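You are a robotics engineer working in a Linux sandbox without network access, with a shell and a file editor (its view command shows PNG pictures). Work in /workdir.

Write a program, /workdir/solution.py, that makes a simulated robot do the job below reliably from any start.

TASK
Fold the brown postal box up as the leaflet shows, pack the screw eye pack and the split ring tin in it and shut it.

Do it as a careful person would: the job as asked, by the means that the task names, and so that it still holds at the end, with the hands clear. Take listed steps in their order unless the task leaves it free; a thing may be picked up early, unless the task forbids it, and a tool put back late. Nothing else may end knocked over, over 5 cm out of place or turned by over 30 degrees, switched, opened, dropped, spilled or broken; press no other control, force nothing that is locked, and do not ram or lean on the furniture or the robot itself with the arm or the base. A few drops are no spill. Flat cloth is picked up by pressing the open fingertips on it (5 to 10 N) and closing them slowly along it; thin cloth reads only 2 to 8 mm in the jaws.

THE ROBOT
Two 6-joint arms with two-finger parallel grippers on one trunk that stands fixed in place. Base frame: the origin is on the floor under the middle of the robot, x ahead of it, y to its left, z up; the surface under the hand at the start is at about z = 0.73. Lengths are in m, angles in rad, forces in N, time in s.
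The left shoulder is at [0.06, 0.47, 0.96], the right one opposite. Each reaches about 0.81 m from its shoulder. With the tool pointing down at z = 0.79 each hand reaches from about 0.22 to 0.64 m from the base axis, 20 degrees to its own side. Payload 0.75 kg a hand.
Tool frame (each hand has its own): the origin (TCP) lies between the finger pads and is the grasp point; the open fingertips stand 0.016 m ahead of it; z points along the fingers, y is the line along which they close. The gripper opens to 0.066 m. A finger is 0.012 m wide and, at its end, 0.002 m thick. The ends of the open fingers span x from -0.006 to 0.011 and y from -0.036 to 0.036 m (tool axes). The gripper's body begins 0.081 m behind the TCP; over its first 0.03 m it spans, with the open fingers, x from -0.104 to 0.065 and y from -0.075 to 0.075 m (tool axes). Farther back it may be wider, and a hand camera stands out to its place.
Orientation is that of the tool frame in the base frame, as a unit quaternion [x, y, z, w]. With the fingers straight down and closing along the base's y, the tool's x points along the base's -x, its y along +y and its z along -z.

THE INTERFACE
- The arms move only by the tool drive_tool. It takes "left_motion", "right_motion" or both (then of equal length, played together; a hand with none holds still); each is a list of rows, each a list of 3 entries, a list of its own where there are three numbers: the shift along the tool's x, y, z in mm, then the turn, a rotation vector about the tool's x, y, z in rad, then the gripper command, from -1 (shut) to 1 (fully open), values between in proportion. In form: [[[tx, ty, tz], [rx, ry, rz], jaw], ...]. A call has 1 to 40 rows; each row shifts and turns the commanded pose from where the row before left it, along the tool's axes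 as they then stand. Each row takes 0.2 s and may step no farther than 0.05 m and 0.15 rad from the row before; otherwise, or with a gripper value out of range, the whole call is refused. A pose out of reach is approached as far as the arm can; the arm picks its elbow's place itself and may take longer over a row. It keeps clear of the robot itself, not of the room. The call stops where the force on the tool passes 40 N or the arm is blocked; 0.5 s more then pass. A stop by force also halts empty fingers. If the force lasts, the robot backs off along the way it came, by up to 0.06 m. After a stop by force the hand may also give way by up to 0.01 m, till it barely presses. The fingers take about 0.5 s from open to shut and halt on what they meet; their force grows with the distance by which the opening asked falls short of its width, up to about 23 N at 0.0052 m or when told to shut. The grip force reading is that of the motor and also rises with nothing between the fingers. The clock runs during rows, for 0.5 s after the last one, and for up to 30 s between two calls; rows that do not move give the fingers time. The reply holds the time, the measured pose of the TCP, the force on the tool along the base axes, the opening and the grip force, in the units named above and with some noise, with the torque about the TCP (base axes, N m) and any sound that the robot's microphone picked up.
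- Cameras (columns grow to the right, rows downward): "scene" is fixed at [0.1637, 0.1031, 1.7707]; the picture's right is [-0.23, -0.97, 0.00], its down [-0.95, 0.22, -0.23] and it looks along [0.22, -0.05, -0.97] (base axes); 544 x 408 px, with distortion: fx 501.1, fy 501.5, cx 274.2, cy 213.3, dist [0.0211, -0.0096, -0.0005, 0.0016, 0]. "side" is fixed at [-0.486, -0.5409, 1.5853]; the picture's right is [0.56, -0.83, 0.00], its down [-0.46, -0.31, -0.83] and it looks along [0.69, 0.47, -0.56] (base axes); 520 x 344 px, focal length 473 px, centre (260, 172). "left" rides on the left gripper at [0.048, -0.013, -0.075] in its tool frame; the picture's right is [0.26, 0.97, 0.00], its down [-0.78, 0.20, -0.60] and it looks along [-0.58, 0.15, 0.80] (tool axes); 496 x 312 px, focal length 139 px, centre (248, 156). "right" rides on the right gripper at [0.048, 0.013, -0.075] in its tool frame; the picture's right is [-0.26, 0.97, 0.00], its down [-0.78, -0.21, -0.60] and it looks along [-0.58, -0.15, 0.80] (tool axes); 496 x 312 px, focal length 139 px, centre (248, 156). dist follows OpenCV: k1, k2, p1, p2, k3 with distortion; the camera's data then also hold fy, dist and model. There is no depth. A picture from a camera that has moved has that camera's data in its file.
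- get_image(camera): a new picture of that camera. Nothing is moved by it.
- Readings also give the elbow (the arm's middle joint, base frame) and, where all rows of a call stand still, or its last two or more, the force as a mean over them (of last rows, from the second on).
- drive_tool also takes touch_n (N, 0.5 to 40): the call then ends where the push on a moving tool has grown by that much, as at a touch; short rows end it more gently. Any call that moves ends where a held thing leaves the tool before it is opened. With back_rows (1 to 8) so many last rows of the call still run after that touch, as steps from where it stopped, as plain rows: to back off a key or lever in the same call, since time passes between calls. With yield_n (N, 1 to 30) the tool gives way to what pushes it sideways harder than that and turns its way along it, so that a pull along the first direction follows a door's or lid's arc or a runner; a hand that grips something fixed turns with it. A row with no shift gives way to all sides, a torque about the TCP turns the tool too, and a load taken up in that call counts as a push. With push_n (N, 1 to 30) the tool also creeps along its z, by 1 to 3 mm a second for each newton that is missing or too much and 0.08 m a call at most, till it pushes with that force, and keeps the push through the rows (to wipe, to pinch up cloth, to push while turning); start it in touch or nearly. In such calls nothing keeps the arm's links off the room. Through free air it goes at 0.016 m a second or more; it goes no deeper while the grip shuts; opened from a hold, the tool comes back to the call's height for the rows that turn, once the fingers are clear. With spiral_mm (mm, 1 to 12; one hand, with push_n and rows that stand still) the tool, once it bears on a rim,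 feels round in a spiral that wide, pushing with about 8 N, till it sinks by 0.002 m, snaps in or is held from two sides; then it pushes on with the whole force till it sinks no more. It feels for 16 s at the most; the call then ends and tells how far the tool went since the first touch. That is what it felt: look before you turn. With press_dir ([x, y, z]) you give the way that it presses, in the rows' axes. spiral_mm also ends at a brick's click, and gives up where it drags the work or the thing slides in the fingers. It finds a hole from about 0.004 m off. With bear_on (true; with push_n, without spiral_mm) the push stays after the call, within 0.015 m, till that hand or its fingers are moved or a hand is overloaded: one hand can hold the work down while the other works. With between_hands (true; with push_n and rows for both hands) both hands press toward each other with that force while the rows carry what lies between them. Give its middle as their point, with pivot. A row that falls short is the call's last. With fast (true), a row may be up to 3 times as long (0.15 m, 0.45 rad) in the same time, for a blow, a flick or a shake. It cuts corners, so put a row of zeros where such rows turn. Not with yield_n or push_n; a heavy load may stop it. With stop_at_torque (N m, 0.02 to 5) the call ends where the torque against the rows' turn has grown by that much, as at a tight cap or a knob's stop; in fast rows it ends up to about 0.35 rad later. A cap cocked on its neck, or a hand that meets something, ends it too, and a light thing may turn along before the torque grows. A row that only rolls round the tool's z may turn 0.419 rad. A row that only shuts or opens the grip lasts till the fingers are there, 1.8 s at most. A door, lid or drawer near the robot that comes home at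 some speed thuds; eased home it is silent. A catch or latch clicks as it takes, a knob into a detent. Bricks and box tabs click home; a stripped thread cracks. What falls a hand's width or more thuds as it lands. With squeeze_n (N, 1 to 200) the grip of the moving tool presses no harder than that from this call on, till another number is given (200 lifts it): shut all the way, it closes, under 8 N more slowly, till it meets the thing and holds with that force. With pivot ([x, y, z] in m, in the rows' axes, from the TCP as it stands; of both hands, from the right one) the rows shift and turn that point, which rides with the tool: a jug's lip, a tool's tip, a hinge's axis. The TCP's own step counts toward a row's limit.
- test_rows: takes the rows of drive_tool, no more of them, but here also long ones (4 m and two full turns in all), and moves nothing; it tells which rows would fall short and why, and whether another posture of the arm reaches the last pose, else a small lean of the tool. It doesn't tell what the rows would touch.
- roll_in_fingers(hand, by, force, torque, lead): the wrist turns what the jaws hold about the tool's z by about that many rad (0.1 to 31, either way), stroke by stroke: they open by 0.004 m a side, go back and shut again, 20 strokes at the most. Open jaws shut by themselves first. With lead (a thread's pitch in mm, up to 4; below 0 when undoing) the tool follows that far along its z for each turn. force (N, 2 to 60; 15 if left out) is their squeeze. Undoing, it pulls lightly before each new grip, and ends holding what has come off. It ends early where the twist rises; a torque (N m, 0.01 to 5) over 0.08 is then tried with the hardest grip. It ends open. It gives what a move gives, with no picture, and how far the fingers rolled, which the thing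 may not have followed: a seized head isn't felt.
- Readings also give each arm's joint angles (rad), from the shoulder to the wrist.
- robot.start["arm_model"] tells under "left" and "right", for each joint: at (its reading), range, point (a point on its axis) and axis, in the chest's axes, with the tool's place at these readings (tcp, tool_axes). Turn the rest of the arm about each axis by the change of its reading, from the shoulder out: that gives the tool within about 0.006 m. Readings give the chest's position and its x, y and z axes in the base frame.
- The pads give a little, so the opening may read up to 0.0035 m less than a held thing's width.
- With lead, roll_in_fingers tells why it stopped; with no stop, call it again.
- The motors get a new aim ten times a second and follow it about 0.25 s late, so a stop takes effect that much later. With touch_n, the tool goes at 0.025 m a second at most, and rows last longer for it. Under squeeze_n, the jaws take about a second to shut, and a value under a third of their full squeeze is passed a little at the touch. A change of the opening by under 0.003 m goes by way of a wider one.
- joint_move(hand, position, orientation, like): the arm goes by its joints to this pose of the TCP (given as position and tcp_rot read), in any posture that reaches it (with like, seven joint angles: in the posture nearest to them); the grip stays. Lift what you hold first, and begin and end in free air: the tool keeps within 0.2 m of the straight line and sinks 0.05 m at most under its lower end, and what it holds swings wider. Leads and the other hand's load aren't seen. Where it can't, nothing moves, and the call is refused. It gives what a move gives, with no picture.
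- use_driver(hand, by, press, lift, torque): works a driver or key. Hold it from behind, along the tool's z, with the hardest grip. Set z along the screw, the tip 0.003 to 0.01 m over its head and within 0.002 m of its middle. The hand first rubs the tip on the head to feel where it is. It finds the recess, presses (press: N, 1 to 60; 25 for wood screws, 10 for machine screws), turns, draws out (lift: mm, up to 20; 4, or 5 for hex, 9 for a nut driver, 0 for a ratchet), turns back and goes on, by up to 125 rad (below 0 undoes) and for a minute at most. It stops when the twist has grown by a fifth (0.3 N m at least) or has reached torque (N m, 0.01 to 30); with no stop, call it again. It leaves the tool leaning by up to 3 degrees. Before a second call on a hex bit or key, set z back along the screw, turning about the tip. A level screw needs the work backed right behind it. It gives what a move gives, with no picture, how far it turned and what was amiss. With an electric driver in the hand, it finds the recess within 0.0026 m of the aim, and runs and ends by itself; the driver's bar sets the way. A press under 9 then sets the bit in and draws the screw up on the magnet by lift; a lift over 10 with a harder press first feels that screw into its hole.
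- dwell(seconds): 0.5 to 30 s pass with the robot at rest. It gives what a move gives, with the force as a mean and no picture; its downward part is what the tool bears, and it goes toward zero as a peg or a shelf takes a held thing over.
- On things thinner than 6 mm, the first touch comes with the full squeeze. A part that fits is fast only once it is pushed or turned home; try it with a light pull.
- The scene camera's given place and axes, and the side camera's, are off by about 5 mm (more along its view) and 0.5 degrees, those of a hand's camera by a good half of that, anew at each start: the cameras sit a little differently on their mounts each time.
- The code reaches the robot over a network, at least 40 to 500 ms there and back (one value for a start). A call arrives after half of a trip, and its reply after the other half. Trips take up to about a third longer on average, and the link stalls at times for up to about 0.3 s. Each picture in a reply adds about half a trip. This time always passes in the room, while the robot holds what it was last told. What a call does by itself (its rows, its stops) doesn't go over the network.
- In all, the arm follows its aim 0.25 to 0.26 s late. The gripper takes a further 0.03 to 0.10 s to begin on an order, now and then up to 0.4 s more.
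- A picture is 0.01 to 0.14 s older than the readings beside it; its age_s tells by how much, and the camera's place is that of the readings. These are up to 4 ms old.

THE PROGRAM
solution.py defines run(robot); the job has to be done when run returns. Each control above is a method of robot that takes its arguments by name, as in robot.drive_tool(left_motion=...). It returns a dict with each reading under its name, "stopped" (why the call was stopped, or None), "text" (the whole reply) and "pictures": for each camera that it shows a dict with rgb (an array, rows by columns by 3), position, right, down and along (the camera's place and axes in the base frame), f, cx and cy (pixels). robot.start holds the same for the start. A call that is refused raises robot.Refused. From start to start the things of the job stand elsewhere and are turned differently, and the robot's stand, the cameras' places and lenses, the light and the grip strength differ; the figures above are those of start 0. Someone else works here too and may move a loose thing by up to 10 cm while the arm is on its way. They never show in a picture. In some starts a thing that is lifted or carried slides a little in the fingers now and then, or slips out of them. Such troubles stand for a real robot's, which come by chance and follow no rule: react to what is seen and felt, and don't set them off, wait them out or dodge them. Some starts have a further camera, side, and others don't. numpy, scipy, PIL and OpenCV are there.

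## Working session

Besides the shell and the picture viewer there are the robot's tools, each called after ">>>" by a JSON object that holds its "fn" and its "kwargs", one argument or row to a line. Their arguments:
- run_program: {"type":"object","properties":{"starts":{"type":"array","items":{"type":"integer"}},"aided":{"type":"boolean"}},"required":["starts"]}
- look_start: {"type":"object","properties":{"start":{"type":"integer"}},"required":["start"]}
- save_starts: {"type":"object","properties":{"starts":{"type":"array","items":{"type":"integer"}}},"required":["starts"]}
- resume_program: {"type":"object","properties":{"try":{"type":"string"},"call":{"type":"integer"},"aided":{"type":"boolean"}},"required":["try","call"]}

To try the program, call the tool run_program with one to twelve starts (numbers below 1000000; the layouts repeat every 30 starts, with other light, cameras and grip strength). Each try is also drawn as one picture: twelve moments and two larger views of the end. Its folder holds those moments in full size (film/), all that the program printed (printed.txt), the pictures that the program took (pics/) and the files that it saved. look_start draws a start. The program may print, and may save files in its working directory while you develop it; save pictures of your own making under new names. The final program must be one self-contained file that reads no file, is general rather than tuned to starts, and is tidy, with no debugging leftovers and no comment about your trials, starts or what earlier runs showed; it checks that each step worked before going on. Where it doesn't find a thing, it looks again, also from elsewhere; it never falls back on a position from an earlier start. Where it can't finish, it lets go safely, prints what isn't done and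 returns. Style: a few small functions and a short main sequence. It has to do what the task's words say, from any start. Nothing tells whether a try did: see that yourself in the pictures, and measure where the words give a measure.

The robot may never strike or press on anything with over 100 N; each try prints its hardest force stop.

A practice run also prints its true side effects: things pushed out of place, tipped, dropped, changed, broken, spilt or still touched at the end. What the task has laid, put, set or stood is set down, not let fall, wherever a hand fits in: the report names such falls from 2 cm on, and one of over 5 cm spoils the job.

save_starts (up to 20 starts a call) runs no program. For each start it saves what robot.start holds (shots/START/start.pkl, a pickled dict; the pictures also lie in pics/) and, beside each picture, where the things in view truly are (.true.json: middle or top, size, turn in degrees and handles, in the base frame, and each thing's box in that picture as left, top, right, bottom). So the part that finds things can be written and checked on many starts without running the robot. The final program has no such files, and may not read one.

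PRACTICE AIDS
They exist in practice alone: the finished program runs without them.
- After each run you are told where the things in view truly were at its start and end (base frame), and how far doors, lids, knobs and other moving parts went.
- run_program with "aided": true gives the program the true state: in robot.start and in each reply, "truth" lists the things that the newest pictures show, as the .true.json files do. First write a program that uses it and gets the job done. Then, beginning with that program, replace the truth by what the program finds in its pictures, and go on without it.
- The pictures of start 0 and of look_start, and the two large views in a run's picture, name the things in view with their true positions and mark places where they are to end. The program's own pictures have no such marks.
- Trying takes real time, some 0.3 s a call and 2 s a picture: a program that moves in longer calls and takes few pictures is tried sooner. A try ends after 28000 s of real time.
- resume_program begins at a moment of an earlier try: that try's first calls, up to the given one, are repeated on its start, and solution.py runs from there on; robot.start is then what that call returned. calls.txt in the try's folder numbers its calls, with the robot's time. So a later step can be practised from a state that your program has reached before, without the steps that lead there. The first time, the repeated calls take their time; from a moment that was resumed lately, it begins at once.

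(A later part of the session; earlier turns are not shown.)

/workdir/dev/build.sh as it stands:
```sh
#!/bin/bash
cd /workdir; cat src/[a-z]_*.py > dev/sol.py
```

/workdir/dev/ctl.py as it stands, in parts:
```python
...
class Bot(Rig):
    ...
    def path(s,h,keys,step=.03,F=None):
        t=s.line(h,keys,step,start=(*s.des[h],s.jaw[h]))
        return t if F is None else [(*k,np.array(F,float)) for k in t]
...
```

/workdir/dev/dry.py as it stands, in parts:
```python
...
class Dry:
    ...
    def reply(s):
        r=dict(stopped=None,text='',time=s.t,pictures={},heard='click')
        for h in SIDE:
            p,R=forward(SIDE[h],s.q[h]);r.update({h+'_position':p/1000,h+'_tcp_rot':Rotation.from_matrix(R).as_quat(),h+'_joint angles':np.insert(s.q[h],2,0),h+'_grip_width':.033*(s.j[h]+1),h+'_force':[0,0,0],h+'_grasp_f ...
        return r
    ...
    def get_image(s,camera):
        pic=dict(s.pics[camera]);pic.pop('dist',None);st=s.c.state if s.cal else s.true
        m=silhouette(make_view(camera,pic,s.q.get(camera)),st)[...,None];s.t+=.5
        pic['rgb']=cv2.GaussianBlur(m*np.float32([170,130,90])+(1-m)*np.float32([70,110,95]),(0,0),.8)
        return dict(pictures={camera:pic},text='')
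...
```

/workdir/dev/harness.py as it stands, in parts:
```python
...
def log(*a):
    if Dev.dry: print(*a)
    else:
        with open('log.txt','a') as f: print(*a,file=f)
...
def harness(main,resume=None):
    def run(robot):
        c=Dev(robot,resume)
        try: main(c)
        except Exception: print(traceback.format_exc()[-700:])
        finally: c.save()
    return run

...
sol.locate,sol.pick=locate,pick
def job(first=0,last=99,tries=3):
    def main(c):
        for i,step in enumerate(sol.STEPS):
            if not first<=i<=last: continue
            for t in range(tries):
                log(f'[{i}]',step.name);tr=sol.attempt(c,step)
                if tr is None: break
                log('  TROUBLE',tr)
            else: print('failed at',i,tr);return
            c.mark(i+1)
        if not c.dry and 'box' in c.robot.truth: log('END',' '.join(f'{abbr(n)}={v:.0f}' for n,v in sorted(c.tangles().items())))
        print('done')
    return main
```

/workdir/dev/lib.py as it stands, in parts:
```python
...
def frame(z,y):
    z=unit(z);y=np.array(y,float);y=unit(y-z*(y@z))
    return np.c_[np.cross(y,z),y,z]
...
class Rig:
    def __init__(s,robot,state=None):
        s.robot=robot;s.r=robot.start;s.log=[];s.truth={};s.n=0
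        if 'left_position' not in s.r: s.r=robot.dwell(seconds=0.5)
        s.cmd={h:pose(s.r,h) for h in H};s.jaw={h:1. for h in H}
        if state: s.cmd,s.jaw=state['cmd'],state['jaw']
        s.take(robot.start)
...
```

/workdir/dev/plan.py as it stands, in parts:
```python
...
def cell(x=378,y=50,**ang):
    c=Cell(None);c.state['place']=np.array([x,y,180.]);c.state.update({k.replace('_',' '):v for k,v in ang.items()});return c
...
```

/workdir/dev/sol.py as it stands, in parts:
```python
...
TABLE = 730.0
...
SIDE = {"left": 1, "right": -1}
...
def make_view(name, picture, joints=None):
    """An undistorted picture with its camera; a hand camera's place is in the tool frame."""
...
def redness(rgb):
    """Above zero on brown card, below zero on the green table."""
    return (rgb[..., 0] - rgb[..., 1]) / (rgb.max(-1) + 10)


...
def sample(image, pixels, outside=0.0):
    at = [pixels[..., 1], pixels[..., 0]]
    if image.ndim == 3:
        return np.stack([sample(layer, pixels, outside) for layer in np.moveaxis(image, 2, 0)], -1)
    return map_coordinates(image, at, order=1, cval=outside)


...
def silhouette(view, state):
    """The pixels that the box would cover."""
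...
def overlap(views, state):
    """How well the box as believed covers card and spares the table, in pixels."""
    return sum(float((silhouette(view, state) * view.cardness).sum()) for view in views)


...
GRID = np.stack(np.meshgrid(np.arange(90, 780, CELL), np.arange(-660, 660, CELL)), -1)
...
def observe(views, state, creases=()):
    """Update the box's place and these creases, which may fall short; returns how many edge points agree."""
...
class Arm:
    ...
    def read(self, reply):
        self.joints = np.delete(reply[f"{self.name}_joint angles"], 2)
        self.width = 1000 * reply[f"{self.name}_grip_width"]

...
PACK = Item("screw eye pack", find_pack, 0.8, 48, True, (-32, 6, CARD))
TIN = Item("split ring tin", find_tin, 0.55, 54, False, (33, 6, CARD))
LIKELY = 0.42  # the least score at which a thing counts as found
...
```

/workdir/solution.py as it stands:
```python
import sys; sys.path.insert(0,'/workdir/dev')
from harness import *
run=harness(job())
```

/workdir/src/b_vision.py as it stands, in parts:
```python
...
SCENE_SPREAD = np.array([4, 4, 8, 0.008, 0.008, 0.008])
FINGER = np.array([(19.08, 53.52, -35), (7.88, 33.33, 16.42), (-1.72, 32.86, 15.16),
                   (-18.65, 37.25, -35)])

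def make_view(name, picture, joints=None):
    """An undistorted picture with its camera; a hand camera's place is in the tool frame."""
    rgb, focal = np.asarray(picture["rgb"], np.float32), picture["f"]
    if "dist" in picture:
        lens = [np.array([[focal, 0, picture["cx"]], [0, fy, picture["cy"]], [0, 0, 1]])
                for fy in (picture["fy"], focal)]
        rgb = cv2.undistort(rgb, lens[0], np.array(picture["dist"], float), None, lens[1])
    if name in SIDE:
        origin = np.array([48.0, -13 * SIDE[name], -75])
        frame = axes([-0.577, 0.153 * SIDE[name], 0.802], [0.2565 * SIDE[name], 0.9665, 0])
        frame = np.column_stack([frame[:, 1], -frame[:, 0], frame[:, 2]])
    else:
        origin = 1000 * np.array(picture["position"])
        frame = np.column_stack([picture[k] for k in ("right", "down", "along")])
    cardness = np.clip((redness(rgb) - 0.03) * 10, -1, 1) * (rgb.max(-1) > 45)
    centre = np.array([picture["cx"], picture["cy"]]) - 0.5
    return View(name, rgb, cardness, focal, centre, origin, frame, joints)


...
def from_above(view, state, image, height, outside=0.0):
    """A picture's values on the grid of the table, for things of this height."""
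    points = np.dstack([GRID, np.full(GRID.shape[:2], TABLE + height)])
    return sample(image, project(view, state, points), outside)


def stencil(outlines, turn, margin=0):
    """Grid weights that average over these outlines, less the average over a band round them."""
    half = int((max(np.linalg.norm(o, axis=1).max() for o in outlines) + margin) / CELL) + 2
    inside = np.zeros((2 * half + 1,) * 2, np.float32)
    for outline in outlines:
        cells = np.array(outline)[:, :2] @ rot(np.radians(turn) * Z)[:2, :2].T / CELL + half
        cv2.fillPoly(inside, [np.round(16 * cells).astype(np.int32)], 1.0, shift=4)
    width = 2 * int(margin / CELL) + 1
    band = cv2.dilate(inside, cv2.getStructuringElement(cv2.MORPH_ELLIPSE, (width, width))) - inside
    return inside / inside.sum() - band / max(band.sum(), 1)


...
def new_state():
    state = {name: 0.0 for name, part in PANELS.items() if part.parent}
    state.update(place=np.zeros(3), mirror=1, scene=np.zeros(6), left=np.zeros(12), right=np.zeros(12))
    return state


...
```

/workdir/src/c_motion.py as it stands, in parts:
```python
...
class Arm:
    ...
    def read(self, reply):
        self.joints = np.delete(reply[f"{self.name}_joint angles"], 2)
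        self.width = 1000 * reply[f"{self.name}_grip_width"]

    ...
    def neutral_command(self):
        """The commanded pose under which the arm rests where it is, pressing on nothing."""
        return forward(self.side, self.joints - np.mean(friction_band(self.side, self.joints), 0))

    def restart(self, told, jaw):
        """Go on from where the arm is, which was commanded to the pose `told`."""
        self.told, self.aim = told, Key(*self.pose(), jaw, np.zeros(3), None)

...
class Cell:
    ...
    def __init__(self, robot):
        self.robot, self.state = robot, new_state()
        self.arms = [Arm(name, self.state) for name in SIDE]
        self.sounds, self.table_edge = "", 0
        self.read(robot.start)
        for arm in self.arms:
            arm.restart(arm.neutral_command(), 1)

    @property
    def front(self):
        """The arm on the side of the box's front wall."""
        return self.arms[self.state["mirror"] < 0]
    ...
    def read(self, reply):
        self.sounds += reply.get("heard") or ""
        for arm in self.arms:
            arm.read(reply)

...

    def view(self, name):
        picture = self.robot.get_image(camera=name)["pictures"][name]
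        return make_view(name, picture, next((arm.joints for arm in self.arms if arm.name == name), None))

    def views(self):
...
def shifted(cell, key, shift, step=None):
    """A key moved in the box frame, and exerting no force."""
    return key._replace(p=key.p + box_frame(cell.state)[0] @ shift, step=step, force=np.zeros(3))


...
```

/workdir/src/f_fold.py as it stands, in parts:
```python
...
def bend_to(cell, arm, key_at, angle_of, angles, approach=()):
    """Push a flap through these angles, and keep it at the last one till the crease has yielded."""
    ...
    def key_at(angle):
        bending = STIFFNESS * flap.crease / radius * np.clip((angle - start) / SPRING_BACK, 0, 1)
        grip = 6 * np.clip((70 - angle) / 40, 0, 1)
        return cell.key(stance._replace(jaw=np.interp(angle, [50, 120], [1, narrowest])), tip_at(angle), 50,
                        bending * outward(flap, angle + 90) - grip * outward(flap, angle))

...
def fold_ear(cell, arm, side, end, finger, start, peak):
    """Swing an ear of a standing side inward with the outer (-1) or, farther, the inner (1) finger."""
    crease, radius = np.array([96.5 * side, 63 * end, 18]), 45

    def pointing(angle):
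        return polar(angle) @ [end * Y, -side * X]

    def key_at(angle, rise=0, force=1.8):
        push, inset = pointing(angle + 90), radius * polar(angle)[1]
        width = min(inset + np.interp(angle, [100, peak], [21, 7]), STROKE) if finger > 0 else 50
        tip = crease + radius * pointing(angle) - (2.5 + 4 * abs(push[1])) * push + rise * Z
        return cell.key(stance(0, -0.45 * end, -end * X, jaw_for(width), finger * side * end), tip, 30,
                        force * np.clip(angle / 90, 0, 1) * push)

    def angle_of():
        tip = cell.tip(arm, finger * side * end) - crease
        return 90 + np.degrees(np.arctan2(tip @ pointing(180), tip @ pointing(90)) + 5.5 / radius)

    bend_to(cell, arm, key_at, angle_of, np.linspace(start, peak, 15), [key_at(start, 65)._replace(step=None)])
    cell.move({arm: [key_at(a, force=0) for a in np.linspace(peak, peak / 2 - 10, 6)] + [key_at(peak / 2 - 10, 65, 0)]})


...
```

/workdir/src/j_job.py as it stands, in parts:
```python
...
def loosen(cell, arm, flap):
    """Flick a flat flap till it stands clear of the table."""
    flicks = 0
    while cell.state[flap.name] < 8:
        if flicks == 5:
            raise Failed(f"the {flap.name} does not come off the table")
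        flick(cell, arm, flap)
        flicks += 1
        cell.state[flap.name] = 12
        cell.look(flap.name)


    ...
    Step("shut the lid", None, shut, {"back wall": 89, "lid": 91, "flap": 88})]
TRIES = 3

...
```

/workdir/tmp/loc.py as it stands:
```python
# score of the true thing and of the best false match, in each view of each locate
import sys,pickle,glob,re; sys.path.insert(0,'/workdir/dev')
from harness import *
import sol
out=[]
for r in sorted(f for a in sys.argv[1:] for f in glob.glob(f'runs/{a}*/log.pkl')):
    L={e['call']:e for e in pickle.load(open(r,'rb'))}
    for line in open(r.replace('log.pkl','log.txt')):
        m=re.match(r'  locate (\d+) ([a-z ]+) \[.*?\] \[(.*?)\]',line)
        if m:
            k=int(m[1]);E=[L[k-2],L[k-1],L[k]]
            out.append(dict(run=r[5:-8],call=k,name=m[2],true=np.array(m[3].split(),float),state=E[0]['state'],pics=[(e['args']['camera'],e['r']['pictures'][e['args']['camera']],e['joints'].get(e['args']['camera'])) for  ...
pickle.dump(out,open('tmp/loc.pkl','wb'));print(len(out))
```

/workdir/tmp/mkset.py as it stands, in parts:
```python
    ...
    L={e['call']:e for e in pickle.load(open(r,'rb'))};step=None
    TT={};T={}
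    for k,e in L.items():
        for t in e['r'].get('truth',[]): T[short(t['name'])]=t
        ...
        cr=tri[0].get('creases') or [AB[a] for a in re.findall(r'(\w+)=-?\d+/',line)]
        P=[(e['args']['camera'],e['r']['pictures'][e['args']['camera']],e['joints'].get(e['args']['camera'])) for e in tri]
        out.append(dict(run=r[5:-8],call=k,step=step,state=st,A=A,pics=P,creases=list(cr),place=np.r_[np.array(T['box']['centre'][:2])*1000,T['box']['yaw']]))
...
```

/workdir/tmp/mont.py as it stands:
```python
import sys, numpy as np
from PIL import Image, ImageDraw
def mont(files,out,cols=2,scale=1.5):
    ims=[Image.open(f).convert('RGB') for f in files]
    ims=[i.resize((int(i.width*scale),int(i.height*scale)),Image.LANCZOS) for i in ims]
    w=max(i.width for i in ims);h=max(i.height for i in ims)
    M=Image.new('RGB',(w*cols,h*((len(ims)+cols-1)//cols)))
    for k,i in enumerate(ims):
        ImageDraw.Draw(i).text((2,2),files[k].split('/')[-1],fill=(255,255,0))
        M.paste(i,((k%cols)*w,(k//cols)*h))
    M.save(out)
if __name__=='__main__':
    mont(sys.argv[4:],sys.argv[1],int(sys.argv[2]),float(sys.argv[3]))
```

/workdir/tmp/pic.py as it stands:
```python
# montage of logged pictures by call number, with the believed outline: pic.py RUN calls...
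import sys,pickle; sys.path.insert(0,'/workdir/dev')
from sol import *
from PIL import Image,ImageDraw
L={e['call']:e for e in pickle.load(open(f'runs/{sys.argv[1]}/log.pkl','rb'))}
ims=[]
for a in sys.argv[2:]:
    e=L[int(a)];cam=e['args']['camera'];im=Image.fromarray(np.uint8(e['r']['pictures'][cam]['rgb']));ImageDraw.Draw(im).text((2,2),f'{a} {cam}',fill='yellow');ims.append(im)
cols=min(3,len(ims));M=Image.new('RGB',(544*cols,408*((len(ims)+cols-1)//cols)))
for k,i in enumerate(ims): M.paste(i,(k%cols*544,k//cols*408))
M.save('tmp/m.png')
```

```bash
cd /workdir; for d in runs/07[01]_*; do echo -n "${d##*start}: "; sed -n '/\[3\]/,/\[5\]/p' $d/log.txt | grep -o "[nf][fb]e=-[0-9]*" | tr '\n' ' '; echo; done; sed -n '/\[4\]/,/\[5\]/p' runs/071_start116/log.txt;  sed -n '/\[3\]/,/\[4\]/p' runs/071_start95/log.txt; sed -n '/\[11\]/,/\[12\]/p' runs/071_start110/log.txt
```

```text
61: ffe=-35 fbe=-35 nfe=-36 nbe=-36 
62: ffe=-14 fbe=-14 nfe=-36 nbe=-36 
64: ffe=-32 fbe=-32 nfe=-37 nbe=-37 
67: ffe=-22 fbe=-22 nfe=-33 nbe=-33 
69: ffe=-16 fbe=-16 nfe=-32 nbe=-32 
70: ffe=-14 fbe=-14 nfe=-36 nbe=-36 
72: ffe=-14 fbe=-14 nfe=-36 nbe=-36 
73: ffe=-38 fbe=-38 nfe=-38 nbe=-38 
75: ffe=-15 fbe=-15 nfe=-35 nbe=-35 
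76: ffe=-13 fbe=-13 nfe=-33 nbe=-33 
79: ffe=-13 fbe=-13 nfe=-37 nbe=-37 
88: ffe=-36 fbe=-36 nfe=-33 nbe=-33 
101: ffe=-14 fbe=-14 nfe=-32 nbe=-32 
104: ffe=-12 fbe=-12 nfe=-38 nbe=-38 
107: ffe=-34 fbe=-34 nfe=-36 nbe=-36 
108: ffe=-35 fbe=-35 nfe=-38 nbe=-38 
110: ffe=-20 fbe=-20 nfe=-35 nbe=-35 
112: ffe=-16 fbe=-16 nfe=-36 nbe=-36 
113: ffe=-13 fbe=-13 nfe=-35 nbe=-35 
114: ffe=-14 fbe=-14 nfe=-36 nbe=-36 
116: ffe=-35 fbe=-35 ffe=-24 ffe=-26 nfe=-35 nbe=-35 
93: ffe=-36 fbe=-36 nfe=-35 nbe=-35 
95: ffe=-12 fbe=-12 nfe=-36 nbe=-36 
98: ffe=-15 fbe=-15 nfe=-36 nbe=-36 
[4] fold up the near side
  look 112 [421.   1. 175.] off [-5.1 -3.  -0. ] 
  look FAILED 122
  look FAILED 131
  look 135 [427.   1. 172.] off [-4.4 -1.7  0.6] ns=22/22 ffe=-24
  TROUBLE the box is not in sight
[4] fold up the near side
  look 148 [417.  -2. 174.] off [-5.4 -3.1  0.1] ffe=-26
  look 165 [418.  -2. 174.] off [-4.9 -2.5 -0.2] ns=91/90 nfe=-35 nbe=-35
MARK 5 call 165 t 312
[5] fold in the back ears
[3] fold up the far side
  look 73 [371.  48. 179.] off [ 2.1  0.  -0.6] 
  look 83 [365.  50. 180.] off [ 1.4  1.  -0. ] fs=12/4
  look 92 [365.  50. 180.] off [1.2 0.8 0.1] fs=37/7
  look 101 [365.  50. 180.] off [ 1.7  0.3 -0.2] fs=38/2
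  look 110 [364.  51. 180.] off [ 1.   0.7 -0.4] fs=39/4
  look 119 [363.  51. 181.] off [ 1.4  0.1 -0.6] fs=40/2
  look 128 [366.  51. 180.] off [ 2.7  0.7 -0.5] fs=39/43
  TROUBLE the far side does not come off the table
[3] fold up the far side
  look 141 [379.  50. 180.] off [ 1.8  0.1 -0.3] 
  look 158 [378.  50. 180.] off [ 2.2  0.7 -0.3] fs=87/90 ffe=-12 fbe=-12
MARK 4 call 158 t 318
[4] fold up the near side
[11] fold up the flap
  look 362 [380. 111. 181.] off [0.3 1.1 0.9] flap=21/1
  look 371 [381. 111. 181.] off [0.8 0.9 0.7] flap=31/-4
  look 380 [381. 111. 181.] off [0.5 1.2 0.9] flap=33/-9
  look 389 [380. 111. 181.] off [0.1 1.1 1. ] flap=34/-10
  look 398 [380. 111. 181.] off [0.4 1.4 0.1] flap=34/-10
  look 407 [381. 111. 181.] off [ 1.3  1.2 -0.2] flap=34/36
  TROUBLE the flap does not come off the table
[11] fold up the flap
  look 424 [381. 112. 181.] off [ 1.1  2.1 -0.2] flap=63/62
MARK 12 call 424 t 836
[12] pack the screw eye pack
```

```bash
cd /workdir; rm -f tmp/loc.pkl; python3 tmp/mkset.py 070 071; cat > tmp/fl.py <<'EOF'
import sys,pickle,copy,time; sys.path.insert(0,'/workdir/dev')
from harness import *
from multiprocessing import Pool
S=[o for o in pickle.load(open('tmp/set.pkl','rb')) if len(o['pics'])==2 and len(o['creases'])==1]
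pickle.dump(S,open('tmp/flset.pkl','wb'))
def one(o):
    V=[make_view(*p) for p in o['pics']];R=[];n=o['creases'][0]
    for a in (12,24,36):
        st=copy.deepcopy(o['state']);st[n]=a;k=observe(V,st,[n]);d=o['place']-st['place'];d[2]=(d[2]+180)%360-180
        R.append((st[n],k,d))
    return R
if __name__=='__main__':
    cv2.setNumThreads(1)
    with Pool(2) as p: R=p.map(one,S)
    for o,r in sorted(zip(S,R),key=lambda x:(x[0]['creases'][0],x[0]['A'][x[0]['creases'][0]])):
        t=o['A'][o['creases'][0]]
        if t<12 or any(abs(x[0]-t)>7 or x[1]<130 for x in r): print(o['run'][9:],o['call'],o['creases'][0],round(t),[round(x[0]) for x in r],[x[1] for x in r])
    print(len(S),[np.mean([abs(r[i][0]-o['A'][o['creases'][0]]) for o,r in zip(S,R)]) for i in range(3)])
EOF
time python3 tmp/fl.py
```

```text
761
95 83 far side 12 [4, 4, 4] [317, 317, 318]
69 103 far side 26 [13, 23, 13] [234, 241, 234]
104 83 far side 28 [12, 12, 12] [300, 300, 300]
110 90 far side 28 [8, 8, 32] [352, 352, 358]
79 83 far side 30 [22, 22, 22] [305, 305, 305]
112 117 far side 30 [17, 30, 17] [346, 355, 346]
101 90 far side 30 [9, 30, 38] [319, 317, 318]
108 120 far side 30 [10, 10, 37] [321, 321, 324]
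72 103 far side 31 [24, 24, 24] [334, 334, 334]
76 96 far side 32 [7, 7, 37] [333, 333, 330]
95 92 far side 37 [7, 7, 7] [337, 337, 338]
95 101 far side 38 [2, 2, 2] [297, 297, 297]
76 105 far side 38 [8, 8, 8] [325, 325, 323]
95 110 far side 39 [4, 4, 4] [312, 312, 312]
95 119 far side 40 [2, 2, 2] [307, 307, 306]
101 358 far wing 33 [26, 27, 27] [429, 431, 427]
79 378 flap 0 [3, 3, 7] [288, 288, 287]
95 431 flap 0 [6, 6, 7] [331, 331, 330]
114 370 flap 0 [1, 1, 1] [371, 371, 369]
110 362 flap 21 [1, 22, 23] [360, 372, 369]
104 341 flap 21 [0, 22, 23] [331, 336, 333]
75 342 flap 22 [13, 13, 20] [363, 363, 366]
61 387 flap 24 [17, 20, 21] [285, 290, 290]
101 384 flap 26 [17, 17, 19] [413, 413, 409]
69 416 flap 26 [17, 18, 20] [315, 315, 311]
113 365 flap 27 [18, 22, 22] [351, 353, 353]
76 378 flap 27 [11, 18, 19] [303, 307, 307]
95 440 flap 27 [19, 21, 21] [357, 355, 354]
107 392 flap 27 [3, 24, 25] [323, 328, 329]
110 371 flap 31 [-4, 31, 31] [317, 344, 339]
104 350 flap 32 [-9, 34, 34] [291, 311, 311]
110 380 flap 33 [-9, 33, 34] [331, 352, 355]
104 359 flap 34 [-9, 34, 34] [291, 320, 318]
107 401 flap 34 [-5, 33, 33] [335, 337, 338]
110 389 flap 34 [-10, 34, 35] [311, 336, 333]
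104 368 flap 34 [-11, 35, 35] [301, 315, 317]
110 398 flap 34 [-10, 35, 35] [338, 353, 352]
107 410 flap 35 [-7, 34, 34] [334, 339, 340]
104 377 flap 35 [-12, 36, 36] [305, 327, 325]
107 419 flap 36 [-7, 34, 34] [314, 318, 314]
107 428 flap 37 [-8, 35, 35] [322, 329, 329]
72 142 near side 0 [1, 1, 1] [262, 262, 262]
112 156 near side 0 [0, 0, 0] [273, 273, 273]
61 142 near side 1 [2, 2, 2] [304, 304, 304]
73 122 near side 1 [2, 2, 2] [267, 268, 267]
107 137 near side 1 [2, 2, 2] [349, 351, 351]
64 142 near side 1 [1, 1, 1] [301, 301, 302]
79 122 near side 1 [3, 3, 3] [243, 243, 243]
93 122 near side 1 [1, 1, 1] [267, 267, 267]
69 142 near side 1 [2, 2, 2] [163, 163, 163]
95 181 near side 3 [6, 6, 6] [269, 269, 269]
101 129 near side 5 [5, 5, 5] [270, 270, 270]
88 129 near side 10 [6, 6, 7] [269, 269, 270]
75 122 near side 21 [13, 18, 18] [212, 215, 213]
116 122 near side 22 [11, 22, 25] [9, 11, 11]
67 155 near side 23 [0, 23, 24] [273, 282, 282]
69 151 near side 23 [22, 23, 23] [100, 101, 101]
113 291 near wing 0 [-1, -1, -1] [407, 407, 407]
95 357 near wing 0 [-2, -2, -2] [470, 470, 470]
69 342 near wing 1 [0, 0, 0] [386, 386, 386]
76 304 near wing 1 [0, 0, 0] [440, 439, 439]
108 338 near wing 3 [1, 1, 1] [412, 412, 411]
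62 285 near wing 10 [7, 7, 7] [419, 419, 419]
116 318 near wing 14 [7, 6, 7] [321, 321, 321]
107 327 near wing 21 [14, 14, 14] [390, 390, 390]
181 [np.float64(6.903478294671641), np.float64(3.1579810432130757), np.float64(2.9623972818940274)]
real	2m13.660s
user	4m18.176s
sys	0m1.613s
```

```bash
cd /workdir; python3 tmp/pic.py 071_start95 91 92 181; cp tmp/m.png tmp/m1.png; python3 tmp/pic.py 071_start116 121 122 130; python3 tmp/mont.py tmp/m2.png 1 1 tmp/m1.png tmp/m.png
```

```text
(no output)
```

View /workdir/tmp/m2.png

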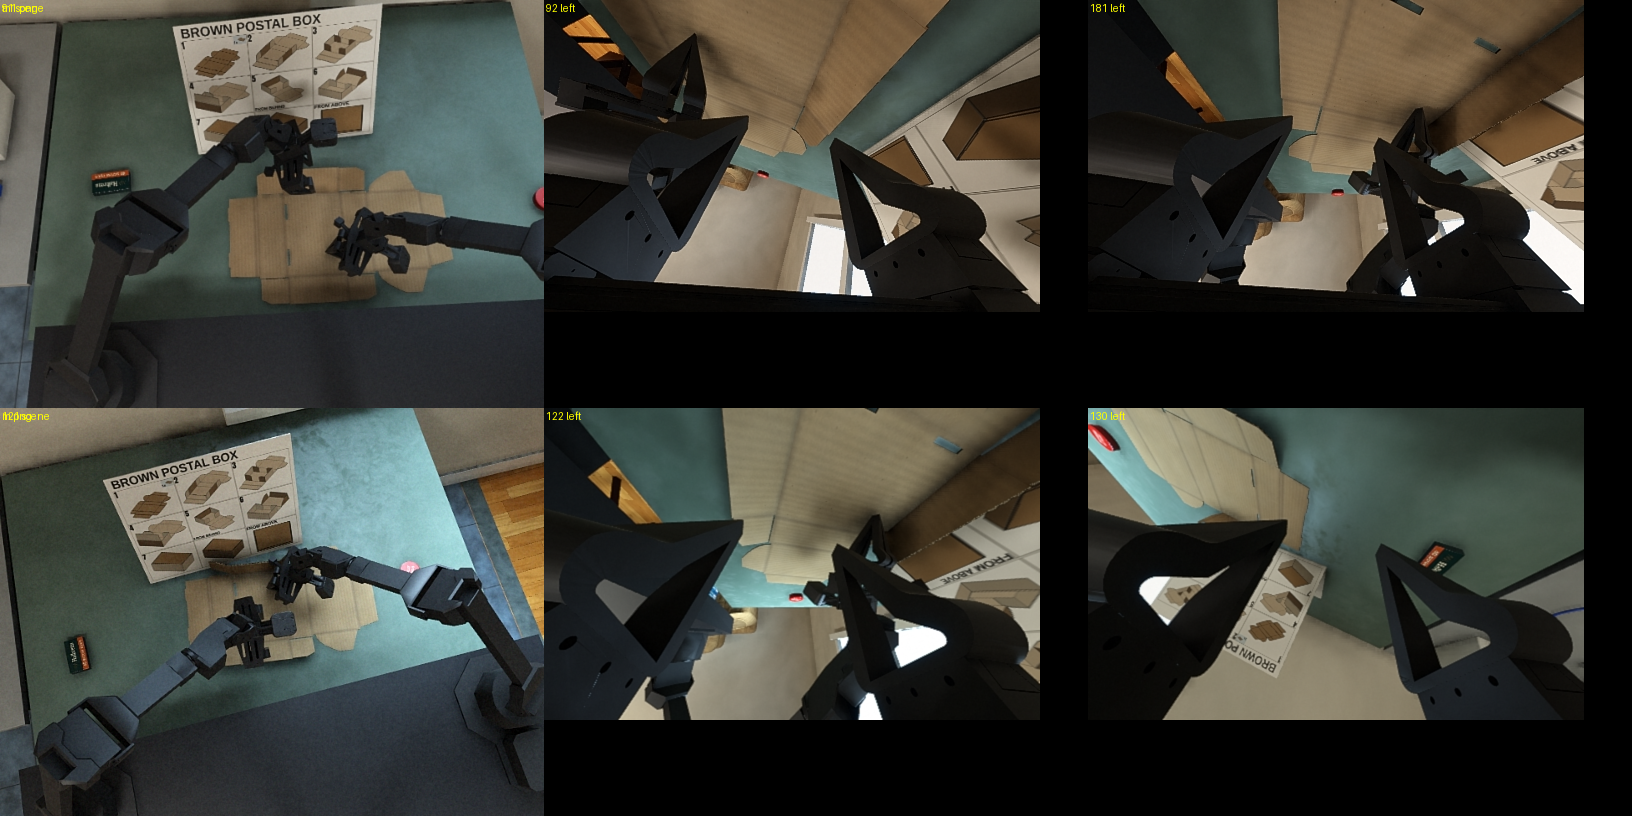

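```bash
cd /workdir; cat > tmp/red.py <<'EOF'
import sys,pickle,copy,time; sys.path.insert(0,'/workdir/dev')
from harness import *
S=pickle.load(open('tmp/set.pkl','rb'));D={}
for o in S[::2]:
    st=copy.deepcopy(o['state']);st.update({k:v for k,v in o['A'].items() if k in st})
    for p in o['pics']:
        v=make_view(*p);m=silhouette(v,st);r=redness(v.rgb);ok=v.rgb.max(-1)>55
        ins=(cv2.erode(m,np.ones((7,7)))>0)&ok;out=(cv2.dilate(m,np.ones((31,31)))>0)&(cv2.dilate(m,np.ones((11,11)))==0)&ok
        if ins.sum()>500: D.setdefault(o['run'][9:],{}).setdefault(p[0],[]).append([np.percentile(r[ins],30),np.percentile(r[out],40)])
for k,d in D.items(): print(k.ljust(4),' | '.join(f"{c[0]} card {np.min(np.array(v)[:,0]):.2f} {np.median(np.array(v)[:,0]):.2f} table {np.median(np.array(v)[:,1]):.2f}" for c,v in sorted(d.items())))
EOF
python3 tmp/red.py
```

```text
61   l card 0.15 0.17 table -0.15 | r card 0.12 0.14 table -0.16 | s card 0.14 0.15 table -0.15
62   l card 0.14 0.16 table -0.19 | r card 0.14 0.15 table -0.16 | s card 0.11 0.12 table -0.18
64   l card 0.19 0.20 table -0.13 | r card 0.14 0.15 table -0.17 | s card 0.17 0.19 table -0.11
67   l card 0.12 0.13 table -0.18 | r card 0.12 0.12 table -0.19 | s card 0.11 0.11 table -0.17
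69   l card 0.06 0.09 table -0.21 | r card 0.08 0.10 table -0.20 | s card 0.06 0.09 table -0.20
70   l card 0.11 0.12 table -0.18 | r card 0.11 0.12 table -0.19 | s card 0.09 0.11 table -0.19
72   l card 0.16 0.16 table -0.15 | r card 0.14 0.16 table -0.16 | s card 0.13 0.14 table -0.17
73   l card 0.12 0.14 table -0.18 | r card 0.09 0.11 table -0.20 | s card 0.09 0.12 table -0.18
75   l card 0.09 0.11 table -0.21 | r card 0.11 0.12 table -0.20 | s card 0.11 0.12 table -0.18
76   l card 0.12 0.13 table -0.19 | r card 0.04 0.07 table -0.23 | s card 0.11 0.12 table -0.15
79   l card 0.12 0.15 table -0.19 | r card 0.15 0.17 table -0.13 | s card 0.14 0.16 table -0.14
88   l card 0.20 0.23 table -0.10 | r card 0.12 0.13 table -0.17 | s card 0.14 0.16 table -0.16
101  l card 0.18 0.19 table -0.14 | r card 0.16 0.19 table -0.12 | s card 0.14 0.16 table -0.15
104  l card 0.13 0.15 table -0.17 | r card 0.04 0.06 table -0.23 | s card 0.09 0.11 table -0.19
107  l card 0.10 0.15 table -0.19 | r card 0.07 0.10 table -0.20 | s card 0.11 0.15 table -0.14
108  l card 0.15 0.17 table -0.16 | r card 0.14 0.16 table -0.14 | s card 0.16 0.17 table -0.13
110  l card 0.16 0.18 table -0.13 | r card 0.15 0.16 table -0.14 | s card 0.15 0.16 table -0.14
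112  l card 0.18 0.19 table -0.11 | r card 0.17 0.18 table -0.11 | s card 0.17 0.18 table -0.11
113  l card 0.13 0.14 table -0.16 | r card 0.17 0.19 table -0.12 | s card 0.14 0.15 table -0.15
114  l card 0.12 0.13 table -0.19 | r card 0.08 0.12 table -0.20 | s card 0.08 0.11 table -0.19
116  l card 0.04 0.05 table -0.25 | r card 0.09 0.09 table -0.21 | s card 0.05 0.05 table -0.23
93   l card 0.10 0.11 table -0.21 | r card 0.07 0.11 table -0.20 | s card 0.11 0.13 table -0.18
95   l card 0.14 0.16 table -0.17 | r card 0.14 0.16 table -0.16 | s card 0.10 0.12 table -0.19
98   l card 0.12 0.14 table -0.17 | r card 0.06 0.11 table -0.20 | s card 0.09 0.10 table -0.20
```

```bash
cd /workdir; ls runs/071_start116/ runs/071_start116/pics | head -20; cat > tmp/red2.py <<'EOF'
import sys,pickle,copy,time,glob; sys.path.insert(0,'/workdir/dev')
from harness import *
from PIL import Image
S=pickle.load(open('tmp/set.pkl','rb'));D={}
for o in S[::3]:
    st=copy.deepcopy(o['state']);st.update({k:v for k,v in o['A'].items() if k in st})
    if o['step']>4: continue
    for p in o['pics']:
        v=make_view(*p);m=silhouette(v,st);ok=v.rgb.max(-1)>55
        ins=(cv2.erode(m,np.ones((7,7)))>0)&ok
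        if ins.sum()>500: D.setdefault((o['run'],p[0]),[]).append(np.median(np.log(v.rgb[ins][:,[0,2]]+1)-np.log(v.rgb[ins][:,[1]]+1),0))
pickle.dump({k:np.median(v,0) for k,v in D.items()},open('tmp/cardcol.pkl','wb'))
EOF
python3 tmp/red2.py
```

```text
runs/071_start116/:
calls.txt
film
film.png
log.pkl
log.txt
marks.pkl
pics
printed.txt
solution.py

runs/071_start116/pics:
000_left.json
000_left.png
000_right.json
000_right.png
000_scene.json
000_scene.png
000_side.json
000_side.png
```

```bash
cd /workdir; cat > tmp/red3.py <<'EOF'
import sys,pickle,json; sys.path.insert(0,'/workdir/dev')
from sol import *
from PIL import Image
np.set_printoptions(precision=3,suppress=True,linewidth=200)
C=pickle.load(open('tmp/cardcol.pkl','rb'));rows=[]
for (run,cam),card in C.items():
    rgb=np.array(Image.open(f'runs/{run}/pics/000_{cam}.png').convert('RGB'),np.float32);pic=json.load(open(f'runs/{run}/pics/000_{cam}.json'))
    pos=1000*np.array(pic['position']);F=np.column_stack([pic[k] for k in('right','down','along')])
    P=np.dstack([GRID,np.full(GRID.shape[:2],TABLE)])[(GRID[...,0]>280)&(GRID[...,0]<540)&(abs(GRID[...,1])<500)]
    d=(P-pos)@F;px=np.array([pic['cx'],pic['cy']])+pic['f']*d[:,:2]/np.maximum(d[:,2:],2)
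    c=sample(rgb,px);c=c[c.max(1)>45];l=np.log(c[:,[0,2]]+1)-np.log(c[:,[1]]+1)
    lo,hi=np.percentile(l[:,0],[10,90]);t=l[l[:,0]<(lo+hi)/2];k=l[l[:,0]>(lo+hi)/2]
    a=rgb.reshape(-1,3);a=a[a.max(1)>45];la=np.log(a[:,[0,2]]+1)-np.log(a[:,[1]]+1);g=la[la[:,0]<np.percentile(la[:,0],30)]
    rows.append([cam=='scene',*card,*np.median(t,0),*np.median(k,0),*np.median(g,0),len(t)/len(l)])
R=np.array(rows)
for s in (0,1):
    r=R[R[:,0]==s];print('scene' if s else 'hand','card mean',r[:,1:3].mean(0),'sd',r[:,1:3].std(0),'share',r[:,-1].min(),r[:,-1].max())
    for n,i in(('table',3),('cardcl',5),('pct',7)): e=r[:,1:3]-r[:,i:i+2];print('  ',n,r[:,i:i+2].mean(0),'diff',e.mean(0),'sd',e.std(0),'range',e.min(0),e.max(0))
EOF
python3 tmp/red3.py
```

```text
hand card mean [ 0.174 -0.315] sd [0.044 0.05 ] share 0.2582058849834541 0.6171481644424891
   table [-0.18  -0.117] diff [ 0.354 -0.199] sd [0.033 0.043] range [ 0.271 -0.266] [ 0.423 -0.093]
   cardcl [ 0.168 -0.308] diff [ 0.006 -0.007] sd [0.015 0.017] range [-0.017 -0.059] [0.056 0.026]
   pct [-0.189 -0.106] diff [ 0.363 -0.209] sd [0.04  0.046] range [ 0.262 -0.288] [ 0.433 -0.111]
scene card mean [ 0.168 -0.31 ] sd [0.036 0.05 ] share 0.4811441582467625 0.6811965811965812
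   table [-0.166 -0.083] diff [ 0.334 -0.227] sd [0.035 0.044] range [ 0.262 -0.29 ] [ 0.42  -0.111]
   cardcl [ 0.16  -0.301] diff [ 0.009 -0.01 ] sd [0.013 0.013] range [-0.015 -0.038] [0.044 0.01 ]
   pct [-0.217 -0.05 ] diff [ 0.385 -0.26 ] sd [0.029 0.025] range [ 0.33 -0.31] [ 0.44  -0.226]
```

```bash
cd /workdir; python3 - <<'EOF'
def sub(f,a,b):
    s=open(f).read(); assert s.count(a)==1,(f,a,s.count(a)); open(f,'w').write(s.replace(a,b))
sub('src/b_vision.py','''def make_view(name, picture, joints=None):
    """An undistorted picture with its camera; a hand camera's place is in the tool frame."""
    rgb, focal = np.asarray(picture["rgb"], np.float32), picture["f"]
''','''def make_view(name, picture, joints=None, gains=1):
    """An undistorted picture with its camera; a hand camera's place is in the tool frame."""
    rgb, focal = np.float32(np.multiply(picture["rgb"], gains)), picture["f"]
''')
sub('src/b_vision.py','''def stencil(outlines''','''def white_balance(view):
    """Gains that give the card, the redder of the two colours before the robot, its usual tint."""
    colours = from_above(view, new_state(), view.rgb, 0)[(abs(GRID - [410, 0]) < [130, 500]).all(-1)]
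    colours = colours[colours.max(1) > 45] + 1
    tints = np.log(colours / colours[:, 1:2])
    card = tints[:, 0] > np.percentile(tints[:, 0], [10, 90]).mean()
    return np.exp(np.clip(CARD_TINT - np.median(tints[card], 0), -0.16, 0.16))


def stencil(outlines''')
sub('src/b_vision.py','''FINGER = np.array(''','''CARD_TINT = np.array([0.17, 0, -0.31])  # logarithms of the card's red, green and blue over its green
FINGER = np.array(''')
sub('src/c_motion.py','''        for arm in self.arms:
            arm.restart(arm.neutral_command(), 1)

''','''        for arm in self.arms:
            arm.restart(arm.neutral_command(), 1)
        self.gains = {name: white_balance(make_view(name, picture, self.joints_of(name)))
                      for name, picture in robot.start["pictures"].items() if name in self.state}

''')
sub('src/c_motion.py','''    def view(self, name):
        picture = self.robot.get_image(camera=name)["pictures"][name]
        return make_view(name, picture, next((arm.joints for arm in self.arms if arm.name == name), None))
''','''    def joints_of(self, name):
        return next((arm.joints for arm in self.arms if arm.name == name), None)

    def view(self, name):
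        picture = self.robot.get_image(camera=name)["pictures"][name]
        return make_view(name, picture, self.joints_of(name), self.gains[name])
''')
sub('src/f_fold.py','''    bend_to(cell, arm, key_at, angle_of, np.linspace(start, peak, 15), [key_at(start, 65)._replace(step=None)])
''','''    landing = [shifted(cell, key_at(start, rise), 9 * side * X, step) for rise, step in ((65, None), (0, 30))]
    bend_to(cell, arm, key_at, angle_of, np.linspace(start, peak, 15), landing)
''')
sub('src/j_job.py','''        if flicks == 5:''','''        if flicks == 3:''')
sub('src/j_job.py','''        cell.state[flap.name] = 12
''','''        cell.state[flap.name] = 24
''')
sub('src/j_job.py','TRIES = 3','TRIES = 4')
sub('dev/harness.py','def job(first=0,last=99,tries=3)','def job(first=0,last=99,tries=4)')
sub('tmp/mkset.py',"""e['joints'].get(e['args']['camera'])) for e in tri]""","""e['joints'].get(e['args']['camera']),G[e['args']['camera']]) for e in tri]""")
sub('tmp/mkset.py',"""    TT={};T={}
""","""    TT={};T={};G=gains_of(r[:-8])
""")
s=open('dev/harness.py').read()
s+='''
def gains_of(folder):
    """white balance of an old run, from its start pictures"""
    import json
    from PIL import Image
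    G={}
    for cam in('scene','left','right'):
        pic=json.load(open(f'{folder}/pics/000_{cam}.json'));pic['rgb']=np.array(Image.open(f'{folder}/pics/000_{cam}.png').convert('RGB'))
        G[cam]=white_balance(make_view('scene',pic))
    return G
'''
open('dev/harness.py','w').write(s)
EOF
grep -n "start\b\|pictures" dev/dry.py | head -20; python3 dev/dry.py 21 2>&1 | tail -22
```

```text
22:    def __init__(s,start):
23:        s.start=pickle.load(open(f'/workdir/shots/{start}/start.pkl','rb'));s.t=0;s.pics=s.start['pictures'];s.warn={};s.told=None
24:        tr=json.load(open(f'/workdir/shots/{start}/pics/000_scene.true.json'));s.tr=tr if isinstance(tr,list) else tr.get('things',tr)
25:        b=[t for t in s.tr if t['name']=='brown postal box'][0];s.true=new_state();s.true['place']=np.r_[np.array(b['centre'][:2])*1000,b['yaw']];s.start['truth']=s.tr
27:        s.c=c;s.q={a.name:a.joints if a.joints is not None else np.delete(s.start[a.name+'_joint angles'],2) for a in c.arms}
30:        r=dict(stopped=None,text='',time=s.t,pictures={},heard='click')
72:        return dict(pictures={camera:pic},text='')
dry ok 994 s
  land:899/drive:632 left leaflet -5
  engage:913/drive:632 left leaflet -4
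  flick:919/drive:632 left leaflet -5
  bend_to:928/drive:632 hands 17; right near back ear 1; right far back ear 1; left near front ear 1; left far front ear 1
  bend_to:932/drive:632 hands 17; right near back ear 2; right far back ear 2; left near front ear 2; left far front ear 2
  fold_over:958/drive:632 hands 17
  fold_ear:981/drive:632 right near back ear 1; right far back ear 1; left near front ear 1; left far front ear 1
  drag:854/drive:632 left front wall 0; left wall top 0; left inner wall 0; left near front ear 4; right flap 1
  lift_and_lower:1294/drive:632 right flap 0
  lift_and_lower:1296/drive:632 right flap 2
```

```bash
cd /workdir; python3 tmp/mkset.py 070 071; sed -i 's/for a in (12,24,36)/for a in (24,)/; s/for i in range(3)/for i in range(1)/; s/if t<12 or any(abs(x\[0\]-t)>7 or x\[1\]<130 for x in r)/if any(abs(x[0]-t)>5 or x[1]<200 for x in r)/' tmp/fl.py; python3 tmp/fl.py; sed -i "s/e\['joints'\].get(e\['args'\]\['camera'\])) for e in E/e['joints'].get(e['args']['camera']),G[e['args']['camera']]) for e in E/; s/^    L={e/    G=gains_of(r[:-8]);L={e/" tmp/loc.py; python3 tmp/loc.py 071 070_start6 070_start76; cat > tmp/loc2.py <<'EOF'
import sys,pickle; sys.path.insert(0,'/workdir/dev')
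from sol import *
from multiprocessing import Pool
S=pickle.load(open('tmp/loc.pkl','rb'))
def one(o):
    item=PACK if 'pack' in o['name'] else TIN;R=[]
    for p in o['pics']:
        sc,pl=item.find(make_view(*p),o['state']);R.append((sc,np.linalg.norm(pl[:2]-o['true'][:2])))
    return o['run'][9:],o['call'],o['name'],abs(o['true'][1])<100,R
if __name__=='__main__':
    cv2.setNumThreads(1)
    with Pool(2) as p: R=p.map(one,S,2)
    pickle.dump(R,open('tmp/loc2.pkl','wb'))
    for n in('pack','tin'):
        for inbox in(False,True):
            r=[x for x in R if n in x[2] and x[3]==inbox]
            print(n,'in box' if inbox else 'table','best true',np.sort([max([s for s,d in x[4] if d<30]+[0]) for x in r]).round(2)[[0,1,2,3,4,len(r)//2,-1]],'false',np.sort([max([s for s,d in x[4] if d>=30]+[0]) for x in r]).round(2)[-5:])
EOF
time python3 tmp/loc2.py
```

```text
761
95 83 far side 12 [4] [319]
98 83 far side 13 [19] [339]
69 103 far side 26 [12] [311]
104 83 far side 28 [11] [315]
110 90 far side 28 [9] [349]
79 83 far side 30 [21] [306]
101 90 far side 30 [37] [321]
108 120 far side 30 [10] [322]
72 103 far side 31 [23] [334]
76 96 far side 32 [7] [326]
95 92 far side 37 [7] [339]
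95 101 far side 38 [2] [302]
76 105 far side 38 [8] [325]
95 110 far side 39 [4] [317]
95 119 far side 40 [3] [317]
110 336 far wing 30 [36] [368]
101 358 far wing 33 [27] [419]
95 431 flap 0 [5] [326]
75 342 flap 22 [13] [362]
101 384 flap 26 [17] [412]
69 416 flap 26 [19] [318]
113 365 flap 27 [22] [354]
76 378 flap 27 [19] [319]
95 440 flap 27 [22] [350]
73 131 near side 21 [20] [185]
116 122 near side 22 [24] [179]
95 366 near wing 16 [11] [464]
113 300 near wing 17 [11] [416]
107 327 near wing 21 [14] [380]
181 [np.float64(3.1802003803396706)]
106
pack table best true [0.32 0.33 0.34 0.77 0.8  0.94 0.99] false [0.41 0.42 0.5  0.53 0.73]
pack in box best true [0.68 0.79 0.8  0.82 0.82 0.9  0.98] false [0.39 0.4  0.4  0.49 0.53]
tin table best true [0.56 0.58 0.59 0.6  0.6  0.72 0.81] false [0.31 0.31 0.32 0.32 0.34]
tin in box best true [0.52 0.52 0.53 0.55 0.56 0.59 0.64] false [0.   0.   0.1  0.2  0.25]
real	5m56.717s
user	11m25.639s
sys	0m1.584s
```

```bash
cd /workdir; cat > tmp/moves.py <<'EOF'
# jumps of things between consecutive replies that no nearby fingertip explains
import sys,pickle,glob,re; sys.path.insert(0,'/workdir/dev')
from harness import *
for r in sorted(f for a in sys.argv[1:] for f in glob.glob(f'runs/{a}*/log.pkl')):
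    L=pickle.load(open(r,'rb'));last={};out=[]
    marks=[(int(m[2]),int(m[1])) for m in re.finditer(r'MARK (\d+) call (\d+)',open(r.replace('log.pkl','log.txt')).read())]
    press={'left':0,'right':0};zs=[]
    for e in L:
        R=e['r']
        if 'left_position' in R: zs.append((e['call'],[np.array(R[s+'_position'])*1000 for s in SIDE],[R[s+'_grip_width']*1000 for s in SIDE]))
        for t in R.get('truth',[]):
            n=t['name']
            if n not in('brown postal box','screw eye pack','split ring tin'): continue
            c=np.array(t['centre'])*1000
            if n in last and np.linalg.norm((c-last[n][1])[:2])>20:
                span=[z for z in zs if z[0]>=last[n][0]]
                if n[0]=='b': touched=any(min(p[2] for p in z[1])<760 and max(z[2])<3 for z in span)
                else: touched=any(40<w<57 and np.linalg.norm(p[:2]-last[n][1][:2])<30 for z in span for p,w in zip(z[1],z[2]))
                if not touched: out.append(f"{n.split()[-1]} step {max([0]+[i for c_,i in marks if c_<e['call']])} calls {last[n][0]}-{e['call']} {np.linalg.norm((c-last[n][1])[:2]):.0f}mm")
            last[n]=e['call'],c
    if out: print(r[5:-8],'; '.join(out))
EOF
python3 tmp/moves.py 047 048 058 065 070 071; grep -l "slipped" runs/0[4-7]*/log.txt
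```

```text
047_start21 box step 7 calls 204-205 90mm
058_start25 box step 14 calls 451-452 25mm; pack step 14 calls 451-452 26mm; tin step 14 calls 451-452 23mm; box step 14 calls 462-463 24mm; pack step 14 calls 462-463 25mm; tin step 14 calls 462-463 22mm; box step 14 calls 463-464 35mm; pack step 14 calls 463-464 33mm; tin step 14 calls 463-464 35mm
058_start3 tin step 13 calls 429-430 98mm
058_start8 tin step 13 calls 432-433 89mm
065_start30 tin step 2 calls 69-70 60mm
071_start107 pack step 1 calls 41-42 286mm
071_start108 pack step 1 calls 37-38 75mm
071_start112 pack step 1 calls 37-38 97mm
071_start114 pack step 12 calls 414-415 67mm
runs/065_start30/log.txt
runs/065_start40/log.txt
```

```bash
cd /workdir; grep -h -B2 "^END" runs/07[01]_*/log.txt | grep -o "bw=.*flap=[0-9/]*" | sed 's/ [a-z]*=[0-9]* / /g' | sort | uniq -c; sed -n '/\[1\]/,/\[2\]/p' runs/071_start107/log.txt; grep -n "holds\|carry\|pick\|locate" dev/dry.py; cat > tmp/shutsens.py <<'EOF'
# what the final check reads, as a function of the believed lid angle
import sys,pickle,copy; sys.path.insert(0,'/workdir/dev')
from harness import *
for o in [o for o in pickle.load(open('tmp/set.pkl','rb')) if o['step']==14][::2]:
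    V=[make_view(*p) for p in o['pics']];st=copy.deepcopy(o['state']);n=observe(V,st,o['creases']);b=overlap(V,st)
    print(o['run'][9:],n,[round(st[k]) for k in o['creases']],[round(overlap(V,{**st,'lid':a})-b) for a in (97,91,85,79,73,60)],[round(overlap(V,{**st,'back wall':a})-b) for a in (89,83,77,71)])
EOF
python3 tmp/shutsens.py
```

```text
      1 bw=88 ffe=90 farwing=94 flap=85
      6 bw=88 ffe=90 farwing=95 flap=85
      7 bw=88 ffe=90 farwing=96 flap=85
      5 bw=88 ffe=90 farwing=97 flap=85
      3 bw=88 ffe=90 farwing=98 flap=85
     22 bw=88/89 lid=95/91 flap=85/88
[1] make room beside the pack
  locate 35 screw eye pack [615.  237.1 300. ] [603. 249.   8. -59.   0.]
  pick 41 w 48.0 tip [598.  271.4   2.6] [603. 250.   9. -60.   0.]
  look 51 [ 460. -154.  183.] off [ 4.  -7.4  1.3] 
MARK 2 call 51 t 105
[2] make room beside the tin
3:import harness,pickle,json,traceback
23:        s.start=pickle.load(open(f'/workdir/shots/{start}/start.pkl','rb'));s.t=0;s.pics=s.start['pictures'];s.warn={};s.told=None
77:    sol.holds=lambda *a:True;sol.find_table_edge=lambda *a:float(os.environ.get('EDGE',0))
80:    _carry=sol.carry
81:    def carry(c,item,place,goal,h,line=None): _carry(c,item,place,goal,h,line);where[item.name]=np.r_[goal[:2],line if line is not None else 0]
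82:    sol.carry=carry
61 600 [89, 91, 88] [3, 0, -514, -1504, -2498, -5578] [0, -609, -1643, -2547]
69 576 [89, 91, 88] [6, 0, -548, -1564, -2643, -5913] [0, -778, -1910, -2937]
72 597 [89, 91, 88] [-2, 0, -568, -1582, -2580, -6061] [0, -721, -1825, -2784]
75 592 [89, 91, 88] [4, 0, -533, -1351, -2119, -4735] [0, -683, -1606, -2362]
79 498 [89, 91, 88] [3, 0, -418, -1330, -2347, -5621] [0, -442, -1426, -2342]
101 660 [89, 91, 88] [-12, 0, -567, -1581, -2636, -6090] [0, -617, -1620, -2439]
107 548 [89, 91, 88] [7, 0, -426, -1126, -1795, -3877] [0, -564, -1380, -2112]
110 585 [89, 91, 88] [-2, 0, -339, -1359, -2440, -5687] [0, -454, -1583, -2607]
113 540 [89, 91, 88] [24, 0, -520, -1494, -2489, -5735] [0, -576, -1522, -2386]
116 479 [89, 91, 88] [-7, 0, -475, -1477, -2352, -5061] [0, -446, -1456, -2298]
95 492 [89, 91, 88] [6, 0, -459, -1456, -2496, -5454] [0, -564, -1665, -2650]
```

```bash
cd /workdir; python3 - <<'EOF'
import re,glob,numpy as np
E={'pack':[],'tin':[]}
for f in sorted(glob.glob('runs/07[01]_*/log.txt')):
    for m in re.finditer(r'pick (\d+) w ([\d.]+) tip \[(.*?)\] \[(.*?)\]',open(f).read()):
        p,t=(np.array(m[i].split(),float) for i in(3,4));a=np.radians(t[3]);d=p[:2]-t[:2]
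        k='pack' if float(m[2])<50 else 'tin';E[k].append(round(abs(d@[np.cos(a),np.sin(a)]) if k=='pack' else np.linalg.norm(d)))
print({k:sorted(v) for k,v in E.items()})
EOF
python3 - <<'EOF'
import pickle
L=pickle.load(open('/workdir/runs/071_start107/log.pkl','rb'))
print([(e['call'],e['kind'],e['args'].get('camera')) for e in L if 33<=e['call']<=42])
EOF
python3 tmp/pic.py 071_start107 34 37 39
```

```text
{'pack': [0, 0, 0, 0, 0, 0, 1, 1, 1, 1, 1, 1, 1, 1, 1, 1, 2, 2, 2, 3, 3, 3, 3, 3, 3, 3, 4, 4, 4, 4, 4, 4, 5, 5, 5, 7, 8, 8, 16, 21], 'tin': [0, 1, 1, 2, 2, 2, 2, 2, 3, 3, 3, 3, 3, 4, 4, 4, 4, 5, 5, 5, 5, 5, 5, 5, 5, 5, 5, 5, 5, 6, 6, 10, 10, 10, 10, 11, 12, 12]}
[(33, 'get_image', 'scene'), (34, 'get_image', 'left'), (35, 'get_image', 'right'), (36, 'drive_tool', None), (37, 'get_image', 'left'), (38, 'drive_tool', None), (39, 'get_image', 'left'), (40, 'drive_tool', None), (41, 'drive_tool', None), (42, 'drive_tool', None)]
```

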